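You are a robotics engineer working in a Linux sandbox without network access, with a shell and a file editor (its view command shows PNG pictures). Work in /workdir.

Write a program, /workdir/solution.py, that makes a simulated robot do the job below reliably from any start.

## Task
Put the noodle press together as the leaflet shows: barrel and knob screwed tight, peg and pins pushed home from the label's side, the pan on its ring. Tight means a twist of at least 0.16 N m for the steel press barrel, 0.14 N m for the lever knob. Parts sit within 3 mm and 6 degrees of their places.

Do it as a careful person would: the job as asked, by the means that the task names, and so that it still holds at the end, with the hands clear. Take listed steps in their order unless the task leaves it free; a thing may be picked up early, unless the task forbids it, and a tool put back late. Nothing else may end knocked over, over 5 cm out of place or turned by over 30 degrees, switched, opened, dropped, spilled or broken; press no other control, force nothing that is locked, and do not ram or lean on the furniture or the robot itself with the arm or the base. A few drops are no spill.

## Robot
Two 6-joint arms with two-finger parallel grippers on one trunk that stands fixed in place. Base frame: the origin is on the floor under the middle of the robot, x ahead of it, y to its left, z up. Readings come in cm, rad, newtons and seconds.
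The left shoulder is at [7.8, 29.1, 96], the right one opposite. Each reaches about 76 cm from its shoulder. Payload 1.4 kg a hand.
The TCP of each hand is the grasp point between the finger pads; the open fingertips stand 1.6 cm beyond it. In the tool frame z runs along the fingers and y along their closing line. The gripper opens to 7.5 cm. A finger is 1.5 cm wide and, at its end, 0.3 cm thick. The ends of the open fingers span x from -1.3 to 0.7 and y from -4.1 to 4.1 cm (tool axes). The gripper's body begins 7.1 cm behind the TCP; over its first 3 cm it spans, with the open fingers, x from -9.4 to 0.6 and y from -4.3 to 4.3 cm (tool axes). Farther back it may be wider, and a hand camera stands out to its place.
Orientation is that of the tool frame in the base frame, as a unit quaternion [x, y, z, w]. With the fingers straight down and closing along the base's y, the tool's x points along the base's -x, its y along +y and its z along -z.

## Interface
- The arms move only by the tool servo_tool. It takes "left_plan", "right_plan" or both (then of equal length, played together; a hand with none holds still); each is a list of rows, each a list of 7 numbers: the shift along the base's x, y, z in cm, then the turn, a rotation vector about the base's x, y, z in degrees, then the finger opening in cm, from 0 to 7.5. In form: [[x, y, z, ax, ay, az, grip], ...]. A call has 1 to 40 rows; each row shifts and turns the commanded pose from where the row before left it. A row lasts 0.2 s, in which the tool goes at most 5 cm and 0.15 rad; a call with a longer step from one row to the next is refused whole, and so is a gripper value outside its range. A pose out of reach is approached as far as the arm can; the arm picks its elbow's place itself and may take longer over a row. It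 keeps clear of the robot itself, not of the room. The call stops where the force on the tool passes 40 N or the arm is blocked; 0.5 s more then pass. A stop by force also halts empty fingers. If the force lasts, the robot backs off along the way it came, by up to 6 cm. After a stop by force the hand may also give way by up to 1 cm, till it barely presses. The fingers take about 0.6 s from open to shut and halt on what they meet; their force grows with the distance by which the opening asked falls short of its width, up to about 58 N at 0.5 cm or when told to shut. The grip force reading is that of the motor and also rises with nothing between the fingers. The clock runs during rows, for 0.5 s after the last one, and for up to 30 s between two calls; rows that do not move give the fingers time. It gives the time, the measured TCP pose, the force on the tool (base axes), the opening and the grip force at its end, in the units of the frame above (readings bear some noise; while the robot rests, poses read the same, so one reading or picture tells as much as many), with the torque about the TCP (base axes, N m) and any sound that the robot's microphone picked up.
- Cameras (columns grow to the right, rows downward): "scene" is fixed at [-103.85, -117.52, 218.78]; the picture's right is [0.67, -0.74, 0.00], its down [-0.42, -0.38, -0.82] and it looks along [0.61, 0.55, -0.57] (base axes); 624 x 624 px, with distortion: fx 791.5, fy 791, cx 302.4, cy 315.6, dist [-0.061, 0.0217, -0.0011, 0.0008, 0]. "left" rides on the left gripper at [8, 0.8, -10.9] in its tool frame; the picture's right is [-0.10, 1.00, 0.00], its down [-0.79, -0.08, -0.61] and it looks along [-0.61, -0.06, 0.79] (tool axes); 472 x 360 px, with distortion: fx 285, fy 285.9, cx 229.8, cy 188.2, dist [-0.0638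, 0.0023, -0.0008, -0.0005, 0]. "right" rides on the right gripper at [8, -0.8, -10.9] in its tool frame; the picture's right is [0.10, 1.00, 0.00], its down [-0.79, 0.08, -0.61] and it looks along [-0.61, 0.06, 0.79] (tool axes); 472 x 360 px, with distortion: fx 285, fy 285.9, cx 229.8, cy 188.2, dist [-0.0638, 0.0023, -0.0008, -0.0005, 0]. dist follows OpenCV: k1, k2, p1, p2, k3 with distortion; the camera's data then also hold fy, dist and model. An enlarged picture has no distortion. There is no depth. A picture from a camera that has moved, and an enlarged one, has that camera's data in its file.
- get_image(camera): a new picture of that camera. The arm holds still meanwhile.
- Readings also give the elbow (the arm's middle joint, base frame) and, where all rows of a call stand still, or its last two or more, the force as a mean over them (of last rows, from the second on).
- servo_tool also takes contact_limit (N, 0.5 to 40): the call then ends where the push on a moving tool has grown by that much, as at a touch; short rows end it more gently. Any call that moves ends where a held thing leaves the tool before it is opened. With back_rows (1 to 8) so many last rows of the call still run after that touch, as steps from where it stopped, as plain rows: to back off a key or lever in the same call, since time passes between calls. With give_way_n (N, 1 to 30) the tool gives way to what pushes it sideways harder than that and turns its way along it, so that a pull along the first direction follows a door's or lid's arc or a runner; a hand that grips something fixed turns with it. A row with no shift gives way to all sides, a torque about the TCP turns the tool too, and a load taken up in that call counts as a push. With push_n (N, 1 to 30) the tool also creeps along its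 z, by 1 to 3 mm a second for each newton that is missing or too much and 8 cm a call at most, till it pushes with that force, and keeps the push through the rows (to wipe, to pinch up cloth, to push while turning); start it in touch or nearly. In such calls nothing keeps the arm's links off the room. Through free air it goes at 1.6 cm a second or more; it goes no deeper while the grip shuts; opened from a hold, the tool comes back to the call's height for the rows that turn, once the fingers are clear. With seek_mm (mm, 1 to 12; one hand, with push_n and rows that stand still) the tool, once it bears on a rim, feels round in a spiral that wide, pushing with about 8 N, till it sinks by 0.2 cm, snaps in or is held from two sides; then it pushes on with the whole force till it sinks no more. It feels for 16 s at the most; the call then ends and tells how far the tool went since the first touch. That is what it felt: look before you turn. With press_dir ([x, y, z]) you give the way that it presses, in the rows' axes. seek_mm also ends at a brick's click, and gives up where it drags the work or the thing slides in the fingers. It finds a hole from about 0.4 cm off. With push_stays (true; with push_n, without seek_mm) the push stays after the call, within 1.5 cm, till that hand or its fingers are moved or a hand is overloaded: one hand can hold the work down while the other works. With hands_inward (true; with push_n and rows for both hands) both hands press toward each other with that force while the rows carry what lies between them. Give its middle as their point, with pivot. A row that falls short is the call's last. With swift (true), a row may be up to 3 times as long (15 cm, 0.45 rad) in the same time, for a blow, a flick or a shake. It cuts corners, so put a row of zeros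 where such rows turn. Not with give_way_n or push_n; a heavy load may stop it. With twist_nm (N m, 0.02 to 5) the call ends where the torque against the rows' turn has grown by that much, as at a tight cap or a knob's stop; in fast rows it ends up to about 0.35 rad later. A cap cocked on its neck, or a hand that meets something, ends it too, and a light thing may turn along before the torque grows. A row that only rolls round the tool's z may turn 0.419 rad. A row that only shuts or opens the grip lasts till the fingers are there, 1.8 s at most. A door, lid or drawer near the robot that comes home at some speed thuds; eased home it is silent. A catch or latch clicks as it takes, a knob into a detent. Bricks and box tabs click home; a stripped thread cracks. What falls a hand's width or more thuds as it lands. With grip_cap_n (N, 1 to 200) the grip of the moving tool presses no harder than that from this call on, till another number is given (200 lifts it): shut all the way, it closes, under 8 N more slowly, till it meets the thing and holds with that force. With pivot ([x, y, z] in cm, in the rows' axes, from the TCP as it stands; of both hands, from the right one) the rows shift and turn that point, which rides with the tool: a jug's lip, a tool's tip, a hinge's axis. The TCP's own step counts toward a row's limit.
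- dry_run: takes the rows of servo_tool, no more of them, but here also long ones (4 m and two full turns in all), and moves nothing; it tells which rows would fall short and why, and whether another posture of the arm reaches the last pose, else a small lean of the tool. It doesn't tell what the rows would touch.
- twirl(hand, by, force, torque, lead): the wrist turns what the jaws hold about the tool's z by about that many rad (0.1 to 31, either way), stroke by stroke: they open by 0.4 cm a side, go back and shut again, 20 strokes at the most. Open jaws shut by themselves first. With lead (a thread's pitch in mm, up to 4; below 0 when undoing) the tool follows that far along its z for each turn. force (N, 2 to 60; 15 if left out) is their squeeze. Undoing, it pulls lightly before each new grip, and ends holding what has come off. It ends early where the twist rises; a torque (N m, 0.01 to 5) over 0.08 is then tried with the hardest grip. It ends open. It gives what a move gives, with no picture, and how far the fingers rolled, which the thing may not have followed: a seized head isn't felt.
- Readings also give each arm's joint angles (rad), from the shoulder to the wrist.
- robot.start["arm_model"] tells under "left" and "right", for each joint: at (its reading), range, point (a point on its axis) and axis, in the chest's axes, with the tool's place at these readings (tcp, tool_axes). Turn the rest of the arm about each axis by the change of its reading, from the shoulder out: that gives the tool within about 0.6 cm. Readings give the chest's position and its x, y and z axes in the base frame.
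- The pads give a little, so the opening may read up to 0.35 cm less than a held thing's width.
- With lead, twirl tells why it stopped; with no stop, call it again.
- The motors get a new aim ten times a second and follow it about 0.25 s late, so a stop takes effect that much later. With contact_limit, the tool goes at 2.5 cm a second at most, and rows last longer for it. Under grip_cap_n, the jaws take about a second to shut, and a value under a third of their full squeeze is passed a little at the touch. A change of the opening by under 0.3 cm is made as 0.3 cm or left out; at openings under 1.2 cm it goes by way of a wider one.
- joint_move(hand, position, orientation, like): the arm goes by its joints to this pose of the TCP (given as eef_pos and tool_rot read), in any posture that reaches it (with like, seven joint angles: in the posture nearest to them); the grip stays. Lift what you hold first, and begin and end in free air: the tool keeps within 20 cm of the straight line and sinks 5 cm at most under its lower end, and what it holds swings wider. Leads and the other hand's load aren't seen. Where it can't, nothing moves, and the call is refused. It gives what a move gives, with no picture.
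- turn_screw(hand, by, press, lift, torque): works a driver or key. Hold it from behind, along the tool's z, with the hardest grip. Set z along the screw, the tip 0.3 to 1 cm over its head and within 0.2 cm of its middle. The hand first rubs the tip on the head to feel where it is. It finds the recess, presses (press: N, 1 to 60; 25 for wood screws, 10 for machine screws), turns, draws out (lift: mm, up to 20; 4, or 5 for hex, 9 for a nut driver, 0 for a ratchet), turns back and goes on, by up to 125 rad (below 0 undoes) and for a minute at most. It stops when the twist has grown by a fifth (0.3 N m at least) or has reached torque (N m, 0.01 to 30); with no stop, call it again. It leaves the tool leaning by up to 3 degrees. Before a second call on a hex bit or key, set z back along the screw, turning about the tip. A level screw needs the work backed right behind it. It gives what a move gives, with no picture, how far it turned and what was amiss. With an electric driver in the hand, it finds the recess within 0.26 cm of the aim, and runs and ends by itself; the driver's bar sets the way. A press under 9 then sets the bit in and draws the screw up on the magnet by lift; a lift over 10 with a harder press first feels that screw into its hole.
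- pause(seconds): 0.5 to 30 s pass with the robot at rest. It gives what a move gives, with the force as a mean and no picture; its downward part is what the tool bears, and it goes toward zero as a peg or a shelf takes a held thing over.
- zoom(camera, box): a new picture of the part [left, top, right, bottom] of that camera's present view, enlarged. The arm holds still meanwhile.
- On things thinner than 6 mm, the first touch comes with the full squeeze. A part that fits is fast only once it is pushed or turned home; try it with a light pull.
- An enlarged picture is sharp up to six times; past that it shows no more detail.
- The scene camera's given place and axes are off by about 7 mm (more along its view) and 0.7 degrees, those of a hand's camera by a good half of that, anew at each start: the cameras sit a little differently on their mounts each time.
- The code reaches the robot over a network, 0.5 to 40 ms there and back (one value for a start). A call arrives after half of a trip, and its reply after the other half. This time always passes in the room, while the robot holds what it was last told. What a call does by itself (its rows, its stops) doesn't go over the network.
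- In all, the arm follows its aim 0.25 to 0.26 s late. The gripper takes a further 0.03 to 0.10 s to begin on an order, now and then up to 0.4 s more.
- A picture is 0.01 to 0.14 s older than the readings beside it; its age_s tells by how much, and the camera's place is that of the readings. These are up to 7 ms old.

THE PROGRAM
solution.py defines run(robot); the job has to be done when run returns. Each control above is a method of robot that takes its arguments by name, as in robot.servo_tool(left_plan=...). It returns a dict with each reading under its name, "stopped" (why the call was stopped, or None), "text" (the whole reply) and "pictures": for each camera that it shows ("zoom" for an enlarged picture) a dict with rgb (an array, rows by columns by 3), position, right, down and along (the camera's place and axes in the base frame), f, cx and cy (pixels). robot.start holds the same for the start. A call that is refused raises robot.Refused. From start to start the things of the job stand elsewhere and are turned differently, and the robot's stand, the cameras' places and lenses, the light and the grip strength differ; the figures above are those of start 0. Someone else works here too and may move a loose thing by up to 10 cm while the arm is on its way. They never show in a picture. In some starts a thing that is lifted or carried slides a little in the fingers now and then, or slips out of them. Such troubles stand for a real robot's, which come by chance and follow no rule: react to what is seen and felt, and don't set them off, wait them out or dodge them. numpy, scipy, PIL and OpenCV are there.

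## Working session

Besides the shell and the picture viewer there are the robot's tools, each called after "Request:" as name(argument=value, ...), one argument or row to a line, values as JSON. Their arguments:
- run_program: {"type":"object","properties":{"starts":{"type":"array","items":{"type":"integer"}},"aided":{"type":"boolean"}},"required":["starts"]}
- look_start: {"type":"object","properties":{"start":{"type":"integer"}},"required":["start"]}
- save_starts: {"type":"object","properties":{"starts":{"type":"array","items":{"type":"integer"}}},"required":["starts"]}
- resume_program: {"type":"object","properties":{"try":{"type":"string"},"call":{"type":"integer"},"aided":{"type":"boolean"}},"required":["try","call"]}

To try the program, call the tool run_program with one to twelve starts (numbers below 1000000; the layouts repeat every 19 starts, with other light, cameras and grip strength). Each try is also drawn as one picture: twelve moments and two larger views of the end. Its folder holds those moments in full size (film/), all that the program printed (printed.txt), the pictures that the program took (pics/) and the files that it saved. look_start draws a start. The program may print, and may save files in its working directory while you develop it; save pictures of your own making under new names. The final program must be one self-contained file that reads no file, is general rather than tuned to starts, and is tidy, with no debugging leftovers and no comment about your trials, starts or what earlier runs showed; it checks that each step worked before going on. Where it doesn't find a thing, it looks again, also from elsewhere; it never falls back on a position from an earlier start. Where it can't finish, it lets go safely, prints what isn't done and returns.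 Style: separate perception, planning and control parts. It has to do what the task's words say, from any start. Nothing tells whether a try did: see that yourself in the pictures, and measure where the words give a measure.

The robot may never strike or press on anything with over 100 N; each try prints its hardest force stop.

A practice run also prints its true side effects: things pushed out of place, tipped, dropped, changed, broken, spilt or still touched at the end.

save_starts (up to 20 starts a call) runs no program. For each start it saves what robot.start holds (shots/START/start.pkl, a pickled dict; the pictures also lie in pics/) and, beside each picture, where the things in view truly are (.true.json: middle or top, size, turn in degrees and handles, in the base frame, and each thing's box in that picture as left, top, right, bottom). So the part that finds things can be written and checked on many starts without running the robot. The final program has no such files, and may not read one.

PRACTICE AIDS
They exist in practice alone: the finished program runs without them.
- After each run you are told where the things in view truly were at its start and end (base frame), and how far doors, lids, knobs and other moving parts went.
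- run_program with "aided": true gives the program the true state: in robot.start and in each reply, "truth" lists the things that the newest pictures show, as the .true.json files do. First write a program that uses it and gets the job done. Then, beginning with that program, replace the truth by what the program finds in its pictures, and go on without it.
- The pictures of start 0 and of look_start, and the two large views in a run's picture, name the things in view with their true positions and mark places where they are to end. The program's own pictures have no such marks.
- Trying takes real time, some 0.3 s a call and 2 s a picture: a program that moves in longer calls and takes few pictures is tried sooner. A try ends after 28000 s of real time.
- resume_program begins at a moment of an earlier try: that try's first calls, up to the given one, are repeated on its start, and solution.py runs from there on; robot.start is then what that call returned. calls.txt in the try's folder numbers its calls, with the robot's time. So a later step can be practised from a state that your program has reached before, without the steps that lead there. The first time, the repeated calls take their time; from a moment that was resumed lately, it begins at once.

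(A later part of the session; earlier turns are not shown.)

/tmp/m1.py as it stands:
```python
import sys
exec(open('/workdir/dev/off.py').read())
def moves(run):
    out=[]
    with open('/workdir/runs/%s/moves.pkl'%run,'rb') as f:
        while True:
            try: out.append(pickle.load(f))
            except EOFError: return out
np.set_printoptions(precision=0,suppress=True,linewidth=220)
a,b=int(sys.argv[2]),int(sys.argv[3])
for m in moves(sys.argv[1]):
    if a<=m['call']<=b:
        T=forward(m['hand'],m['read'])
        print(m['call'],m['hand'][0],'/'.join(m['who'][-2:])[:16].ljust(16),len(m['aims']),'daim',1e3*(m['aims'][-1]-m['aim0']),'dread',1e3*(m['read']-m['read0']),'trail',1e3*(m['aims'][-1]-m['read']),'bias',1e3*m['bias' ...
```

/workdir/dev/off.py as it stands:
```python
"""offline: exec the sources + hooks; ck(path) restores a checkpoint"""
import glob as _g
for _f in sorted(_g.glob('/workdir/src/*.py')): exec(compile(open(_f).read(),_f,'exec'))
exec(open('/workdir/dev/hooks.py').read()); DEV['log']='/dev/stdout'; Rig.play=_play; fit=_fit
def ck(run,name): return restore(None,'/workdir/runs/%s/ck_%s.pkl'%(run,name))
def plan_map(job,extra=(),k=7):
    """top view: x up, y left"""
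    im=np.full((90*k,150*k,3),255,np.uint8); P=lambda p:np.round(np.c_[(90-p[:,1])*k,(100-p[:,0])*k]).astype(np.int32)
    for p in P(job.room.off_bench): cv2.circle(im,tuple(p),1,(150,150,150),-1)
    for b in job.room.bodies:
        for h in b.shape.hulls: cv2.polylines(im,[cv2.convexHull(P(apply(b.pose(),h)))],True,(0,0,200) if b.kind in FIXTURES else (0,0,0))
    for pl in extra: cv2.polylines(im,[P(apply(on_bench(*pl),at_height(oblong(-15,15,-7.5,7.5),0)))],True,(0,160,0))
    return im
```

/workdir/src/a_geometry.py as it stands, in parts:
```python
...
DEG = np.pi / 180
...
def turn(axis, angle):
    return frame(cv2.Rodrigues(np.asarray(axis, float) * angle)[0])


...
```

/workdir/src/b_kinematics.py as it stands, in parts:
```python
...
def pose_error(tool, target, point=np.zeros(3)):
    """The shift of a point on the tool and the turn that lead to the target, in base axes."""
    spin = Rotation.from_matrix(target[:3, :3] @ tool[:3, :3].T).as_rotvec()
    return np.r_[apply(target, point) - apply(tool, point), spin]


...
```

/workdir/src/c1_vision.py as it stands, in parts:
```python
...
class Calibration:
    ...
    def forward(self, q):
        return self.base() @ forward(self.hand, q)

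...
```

View /tmp/v.png

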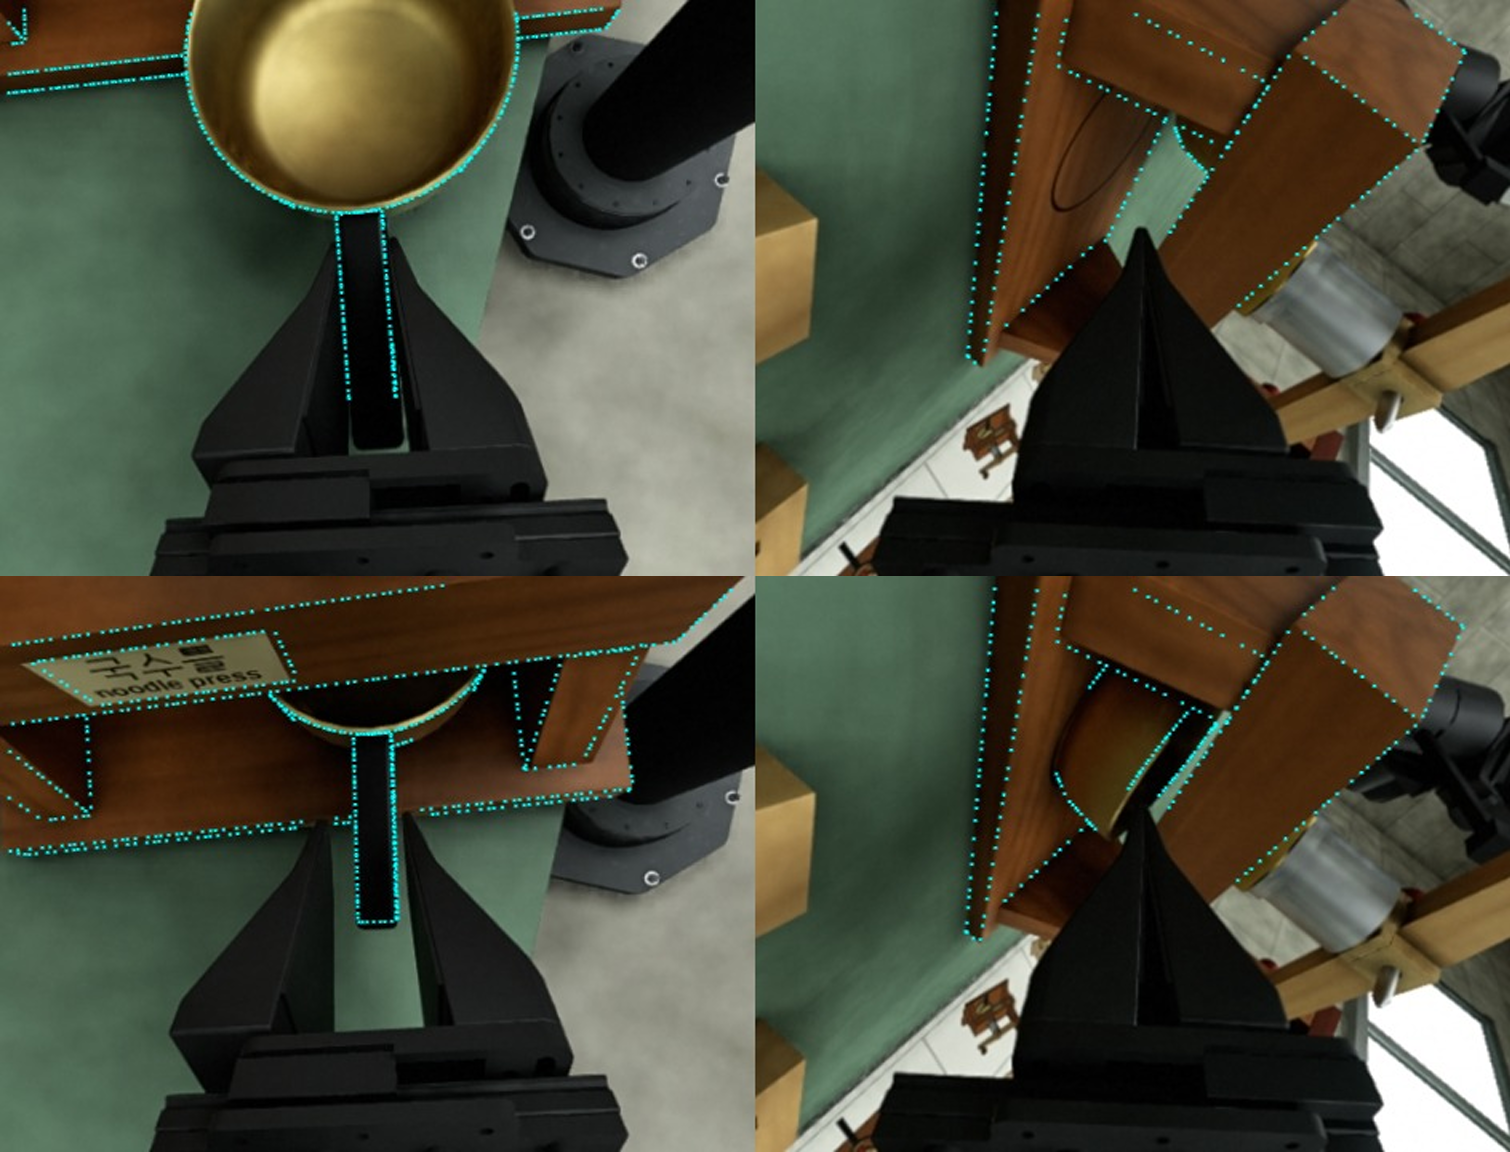

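```bash
cd /workdir && cat >> /tmp/m1.py <<'E'
np.set_printoptions(precision=2,suppress=True,linewidth=220)
R=turn(Z,-162*DEG)[:3,:3]
for m in moves(sys.argv[1]):
    if a<=m['call']<=b and m['hand']=='left':
        e=pose_error(forward('left',m['read0']),forward('left',m['read'])); print(m['call'],m['who'][-2:],R.T@e[:3],R.T@e[3:]/DEG,m['width'])
E
python3 /tmp/m1.py 026_start3 971 978 | cut -c1-220; grep -n "DOWNS" -A8 src/c2_finder.py | head -30; sed -n 62,177p src/c2_finder.py
```

```text
971 l push_in/press    4 daim [-17.  82.   3. -69.   0.  -3.] dread [-11.  37.   4. -30. -13. -11.] trail [ -0.  24.   2. -22.   7. -19.] bias [  2.   2. -11.  -1.   5. -13.] fr [ 5. 21. 14. 13. 15. 14.] z 79.89 Tz -0.05
972 l push_in/press    2 daim [ -7.  19. -31.  -6.  35. -13.] dread [-8. 12. -5.  2. -9. -7.] trail [  0.  31. -25. -30.  51. -25.] bias [  2.   2. -11.  -1.   5. -13.] fr [ 5. 21. 14. 13. 15. 14.] z 79.79 Tz -0.04
973 l push_in/press    2 daim [ 0. 15. -0. -7. 34. -4.] dread [  0.  12. -16.  18.   2. -13.] trail [ -0.  33.  -9. -55.  82. -16.] bias [  2.   2. -11.  -1.   5. -13.] fr [ 5. 21. 14. 13. 15. 14.] z 79.68 Tz -0.04
974 l push_in/press    2 daim [  0.  11. -17.  18.  16.   0.] dread [  1.   6. -10.  13.   1.  -3.] trail [ -1.  39. -16. -51.  96. -13.] bias [  2.   2. -11.  -1.   5. -13.] fr [ 5. 21. 14. 13. 15. 14.] z 79.66 Tz -0.05
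975 l let_go/relax     3 daim [   3.  -42.    3.   51. -120.   -3.] dread [  2.  -0.  -0.   4. -10.  -0.] trail [  0.  -3. -13.  -4. -14. -16.] bias [  2.   2. -11.  -1.   5. -13.] fr [ 5. 21. 14. 13. 15. 14.] z 79.83 Tz
976 l let_go/set_grip  1 daim [0. 0. 0. 0. 0. 0.] dread [-1.  0.  0. -2. -1. -1.] trail [  1.  -3. -13.  -2. -13. -16.] bias [  2.   2. -11.  -1.   5. -13.] fr [ 5. 21. 14. 13. 15. 14.] z 79.82 Tz 0.00
977 l glide/follow     4 daim [ -92.  -87.  -71.  214.   52. -122.] dread [ -86.  -66.  -82.  206.   23. -111.] trail [ -5. -24.  -3.   7.  16. -26.] bias [  2.   2. -11.  -1.   5. -13.] fr [ 5. 21. 14. 13. 15. 14.] z 82
971 ['push_in', 'press'] [ 0.1  -0.16 -0.86] [ 0.79 -0.06  0.26] 1.56
972 ['push_in', 'press'] [-0.04 -0.13 -0.1 ] [ 0.61 -0.16  0.21] 1.56
973 ['push_in', 'press'] [-0.05 -0.04 -0.11] [ 0.   -0.34 -0.56] 1.56
974 ['push_in', 'press'] [-0.04  0.   -0.02] [ 0.01 -0.4  -0.19] 1.56
975 ['let_go', 'relax'] [0.03 0.15 0.17] [ 0.59 -0.09 -0.03] 1.56
976 ['let_go', 'set_grip'] [-0.02 -0.02 -0.01] [0.03 0.1  0.03] 2.43
977 ['glide', 'follow'] [-0.66 -2.84  3.09] [-0.57  0.79 -0.02] 2.43
12:DOWNS = {
13-    "die": [-Z, Z, Y],
14-    "barrel": [-Z, Z, (1, 0, 0.055)],
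15-    "plunger": [-Z, X, Y, X + Y, X - Y, Z],
16-    "upright": [-Z, Y, X],
17-    "lever": [-Z, Y, -Y, (0.1, 0, 1), (-0.01, 0, 1)],
18-    "head": [-Z, X, Y],
19-    "knob": [-Z, X, (1, 0, -0.39), Z],
20-    "pan": [-Z, Z],
--
32:    for down in np.array(DOWNS.get(kind, [-Z]), float):
33-        axis = np.cross(down, -Z)
34-        pose = turn(axis / norm(axis) if norm(axis) else X, np.arccos(-down[2] / norm(down)))
35-        lowest = apply(pose, np.vstack(SHAPES[kind].hulls))[:, 2].min()
36-        poses.append(shift(0, 0, -lowest * (down[2] > -1 or down[1] != 0)) @ pose)
37-    return poses
38-
39-
40-def on_top(shift_spread, turn_spread, lean=0.1):

class Finder:
    """Searches a set of pictures for things that the known bodies do not account for."""

    def __init__(self, pictures, known, allowed=True):
        self.pictures, self.known, self.allowed = pictures, list(known), allowed
        self.open = [p.open_view(known) for p in pictures]
        for picture, mask in zip(pictures, self.open):
            v, u = np.indices(mask.shape)
            rays = np.dstack([(np.dstack([u, v]) - picture.centre) / picture.focal, np.ones(mask.shape)])
            mask &= rays @ picture.pose()[2, :3] < -0.3 * norm(rays)

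    def accept(self, body):
        self.known.append(body)
        for picture, mask in zip(self.pictures, self.open):
            mask &= ~picture.silhouette(body.shape, picture.view_of(body), 2)

    def votes(self, paints, heights):
        """For cells at some heights over the bench: the share of views with each paint, and their number."""
        sums = np.zeros((len(heights), *CELLS, 4), np.float32)
        for picture, mask in zip(self.pictures, self.open):
            layers = np.dstack([picture.paints()[p] for p in (paints * 3)[:3]] + [np.full(mask.shape, 255, np.uint8)])
            layers *= mask[..., None]
            camera = picture.intrinsics() @ inv(picture.pose())[:3]
            for total, height in zip(sums, heights):
                cells = np.array([[0, CELL, CORNER[0]], [CELL, 0, CORNER[1]], [0, 0, BENCH + height], [0, 0, 1]])
                total += cv2.warpPerspective(layers, camera @ cells, tuple(int(n) for n in CELLS[::-1]),
                                             flags=cv2.INTER_LINEAR | cv2.WARP_INVERSE_MAP)
        views = sums[..., 3] / 255
        return {p: sums[..., i] / 255 / (views + 0.3) for i, p in enumerate(paints)}, views

    def bench(self):
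        """The cells of the bench's top."""
        shares, views = self.votes(["green"], [0.0])
        green = ((shares["green"][0] > 0.45) & (views[0] > 0.9)).astype(np.uint8)
        _, labels, stats, _ = cv2.connectedComponentsWithStats(cv2.morphologyEx(green, cv2.MORPH_OPEN, np.ones((5, 5))))
        large = 1 + np.flatnonzero(stats[1:, cv2.CC_STAT_AREA] > 0.15 * stats[1:, cv2.CC_STAT_AREA].max(initial=0))
        cells = cv2.findNonZero(np.isin(labels, large).astype(np.uint8))
        return green > 0 if cells is None else cv2.fillConvexPoly(green * 0, cv2.convexHull(cells), 1) > 0

    def candidates(self, kind, rest, count):
        """The poses, of a thing that lies in a given way, which the colours speak for most."""
        shape, random = SHAPES[kind], np.random.default_rng(0)
        rest = shift(*-apply(rest, shape.middle)[:2], 0) @ rest
        corners = apply(rest, np.vstack(shape.hulls))
        low, high = corners.min(0) - (2, 2, 0), corners.max(0) + (2, 2, 0)
        large = kind in ("stand", "leaflet")
        high[2], samples = (1.0, 200) if large else (high[2], 70)
        step = 0.5 if high[2] - low[2] < 3 else 1.0
        heights = np.arange(low[2] + step / 2 + 0.1, high[2], step)
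        points = random.uniform(low, high, (8000, 3))
        level = random.integers(len(heights), size=len(points))
        points[:, 2] = heights[level]
        local = apply(inv(rest), points)
        depths = np.array([(local @ p[:, :3].T + p[:, 3]).max(-1) for p in shape.planes])
        paints = list(dict.fromkeys(PAINTS.get(kind, ["yellow"])))
        shares, _ = self.votes(paints + ["green"], heights)
        groups = [(np.flatnonzero((depths[i::len(paints)] < -0.08).any(0))[:samples],
                   1.5 * shares[p] if p == "steel" else shares[p] - 1.2 * shares["green"], 1 / (1 + i))
                  for i, p in enumerate(paints)]
        shell = np.flatnonzero(np.abs(depths.min(0) - 1.3) < 0.6)[:samples]
        groups.append((shell, 0.5 * shares["green"] - shares[paints[0]], 0.4 + 0.4 * len(paints)))
        cells = np.argwhere((cv2.dilate(groups[0][1].max(0), np.ones((13, 13) if kind == "pin" else (5, 5))) > 0.3) & self.allowed)
        cells = cells[(cells % (2 if large else 1) == 0).all(1)]
        period = PERIODS.get(kind, 360) if abs(rest[2, 2]) > 0.9 else 360
        yaws = np.linspace(0, period * DEG, int(period * DEG * min(shape.radius, 12) / 0.7) + 1, endpoint=False)
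        if kind == "leaflet":
            yaws = yaws[np.sin(yaws) < -0.8]
        scores = np.zeros((len(yaws), len(cells)), np.float32)
        for chosen, field, weight in groups:
            field = np.pad(field, ((0, 0), (60, 60), (60, 60)))
            starts, strides = (cells + 60) @ (field.shape[2], 1), np.array([field.shape[2], 1])
            for score, yaw in zip(scores, yaws):
                offsets = np.round(apply(turn(Z, yaw), points[chosen])[:, :2] / CELL).astype(int) @ strides
                score += weight * field.ravel()[starts + (offsets + level[chosen] * field[0].size)[:, None]].mean(0)
        found = []
        least = max(0.05, 0.6 * scores.max(initial=0) - 0.05)
        while len(found) < count and scores.max(initial=0) > least:
            k, i = np.unravel_index(scores.argmax(), scores.shape)
            found.append((float(scores[k, i]), on_bench(*(CORNER + CELL * cells[i]), yaws[k]) @ rest))
            alike = np.abs(wrap(yaws - yaws[k], period * DEG)) < 0.6
            scores[np.ix_(alike, norm(cells - cells[i]) * CELL < 1.5 + shape.radius / 4)] = 0
        return found

    def best_pictures(self, body, count):
        sizes = [(p.silhouette(body.shape, p.view_of(body)) & mask).sum() for p, mask in zip(self.pictures, self.open)]
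        return [self.pictures[i] for i in np.argsort(sizes)[::-1][:count] if sizes[i] > 60]

    def find(self, kind, rests, count=4, lean=0.1):
        """The best-fitting body of a kind, or None, and how well it fits."""
        candidates = [(colour + 0.6 * (rest is rests[0]), pose) for rest in rests
                      for colour, pose in self.candidates(kind, rest, count if rest is rests[0] else 2)]
        if kind in ("pin", "peg"):
            candidates += [(1.2, b.pose() @ groove) for b in self.known if b.kind == "rest" for groove in GROOVES]
        if kind == "die":
            candidates = [(colour, pose @ turn(Z, a * DEG)) for colour, pose in candidates for a in (0, 20, 40)]
        if kind == "stand":
            candidates = [(colour, pose @ end) for colour, pose in candidates for end in turns(Z, 2)]
        best, best_score = None, 0.0
        for colour, pose in candidates:
            body = Body(kind, np.eye(4), np.ones(6))
            angle = 10 if kind == "die" else np.clip(40 / body.shape.radius, 3, 8)
            stand_on_bench(body, pose, on_top(0.5 + body.shape.radius / 25, angle, lean))
            pictures = self.best_pictures(body, 5)
            quality, edges = fit(pictures, [body], self.known)[body]
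            shares = np.array([colour_agreement(p, body, self.known) for p in pictures]).reshape(-1, 3)
            paint, green = shares[:, 2] @ shares[:, :2] / max(shares[:, 2].sum(), 1)
            score = quality + 0.4 * (paint - green) + 0.2 * colour
            if quality > 0.4 and edges > 30 and paint > 0.3 and score > best_score:
                best, best_score = body, score
        return best, best_score


HELD_SPREAD = spread6((0.3, 0.06, 0.35), (0.8, 3.5, 0.8))
```

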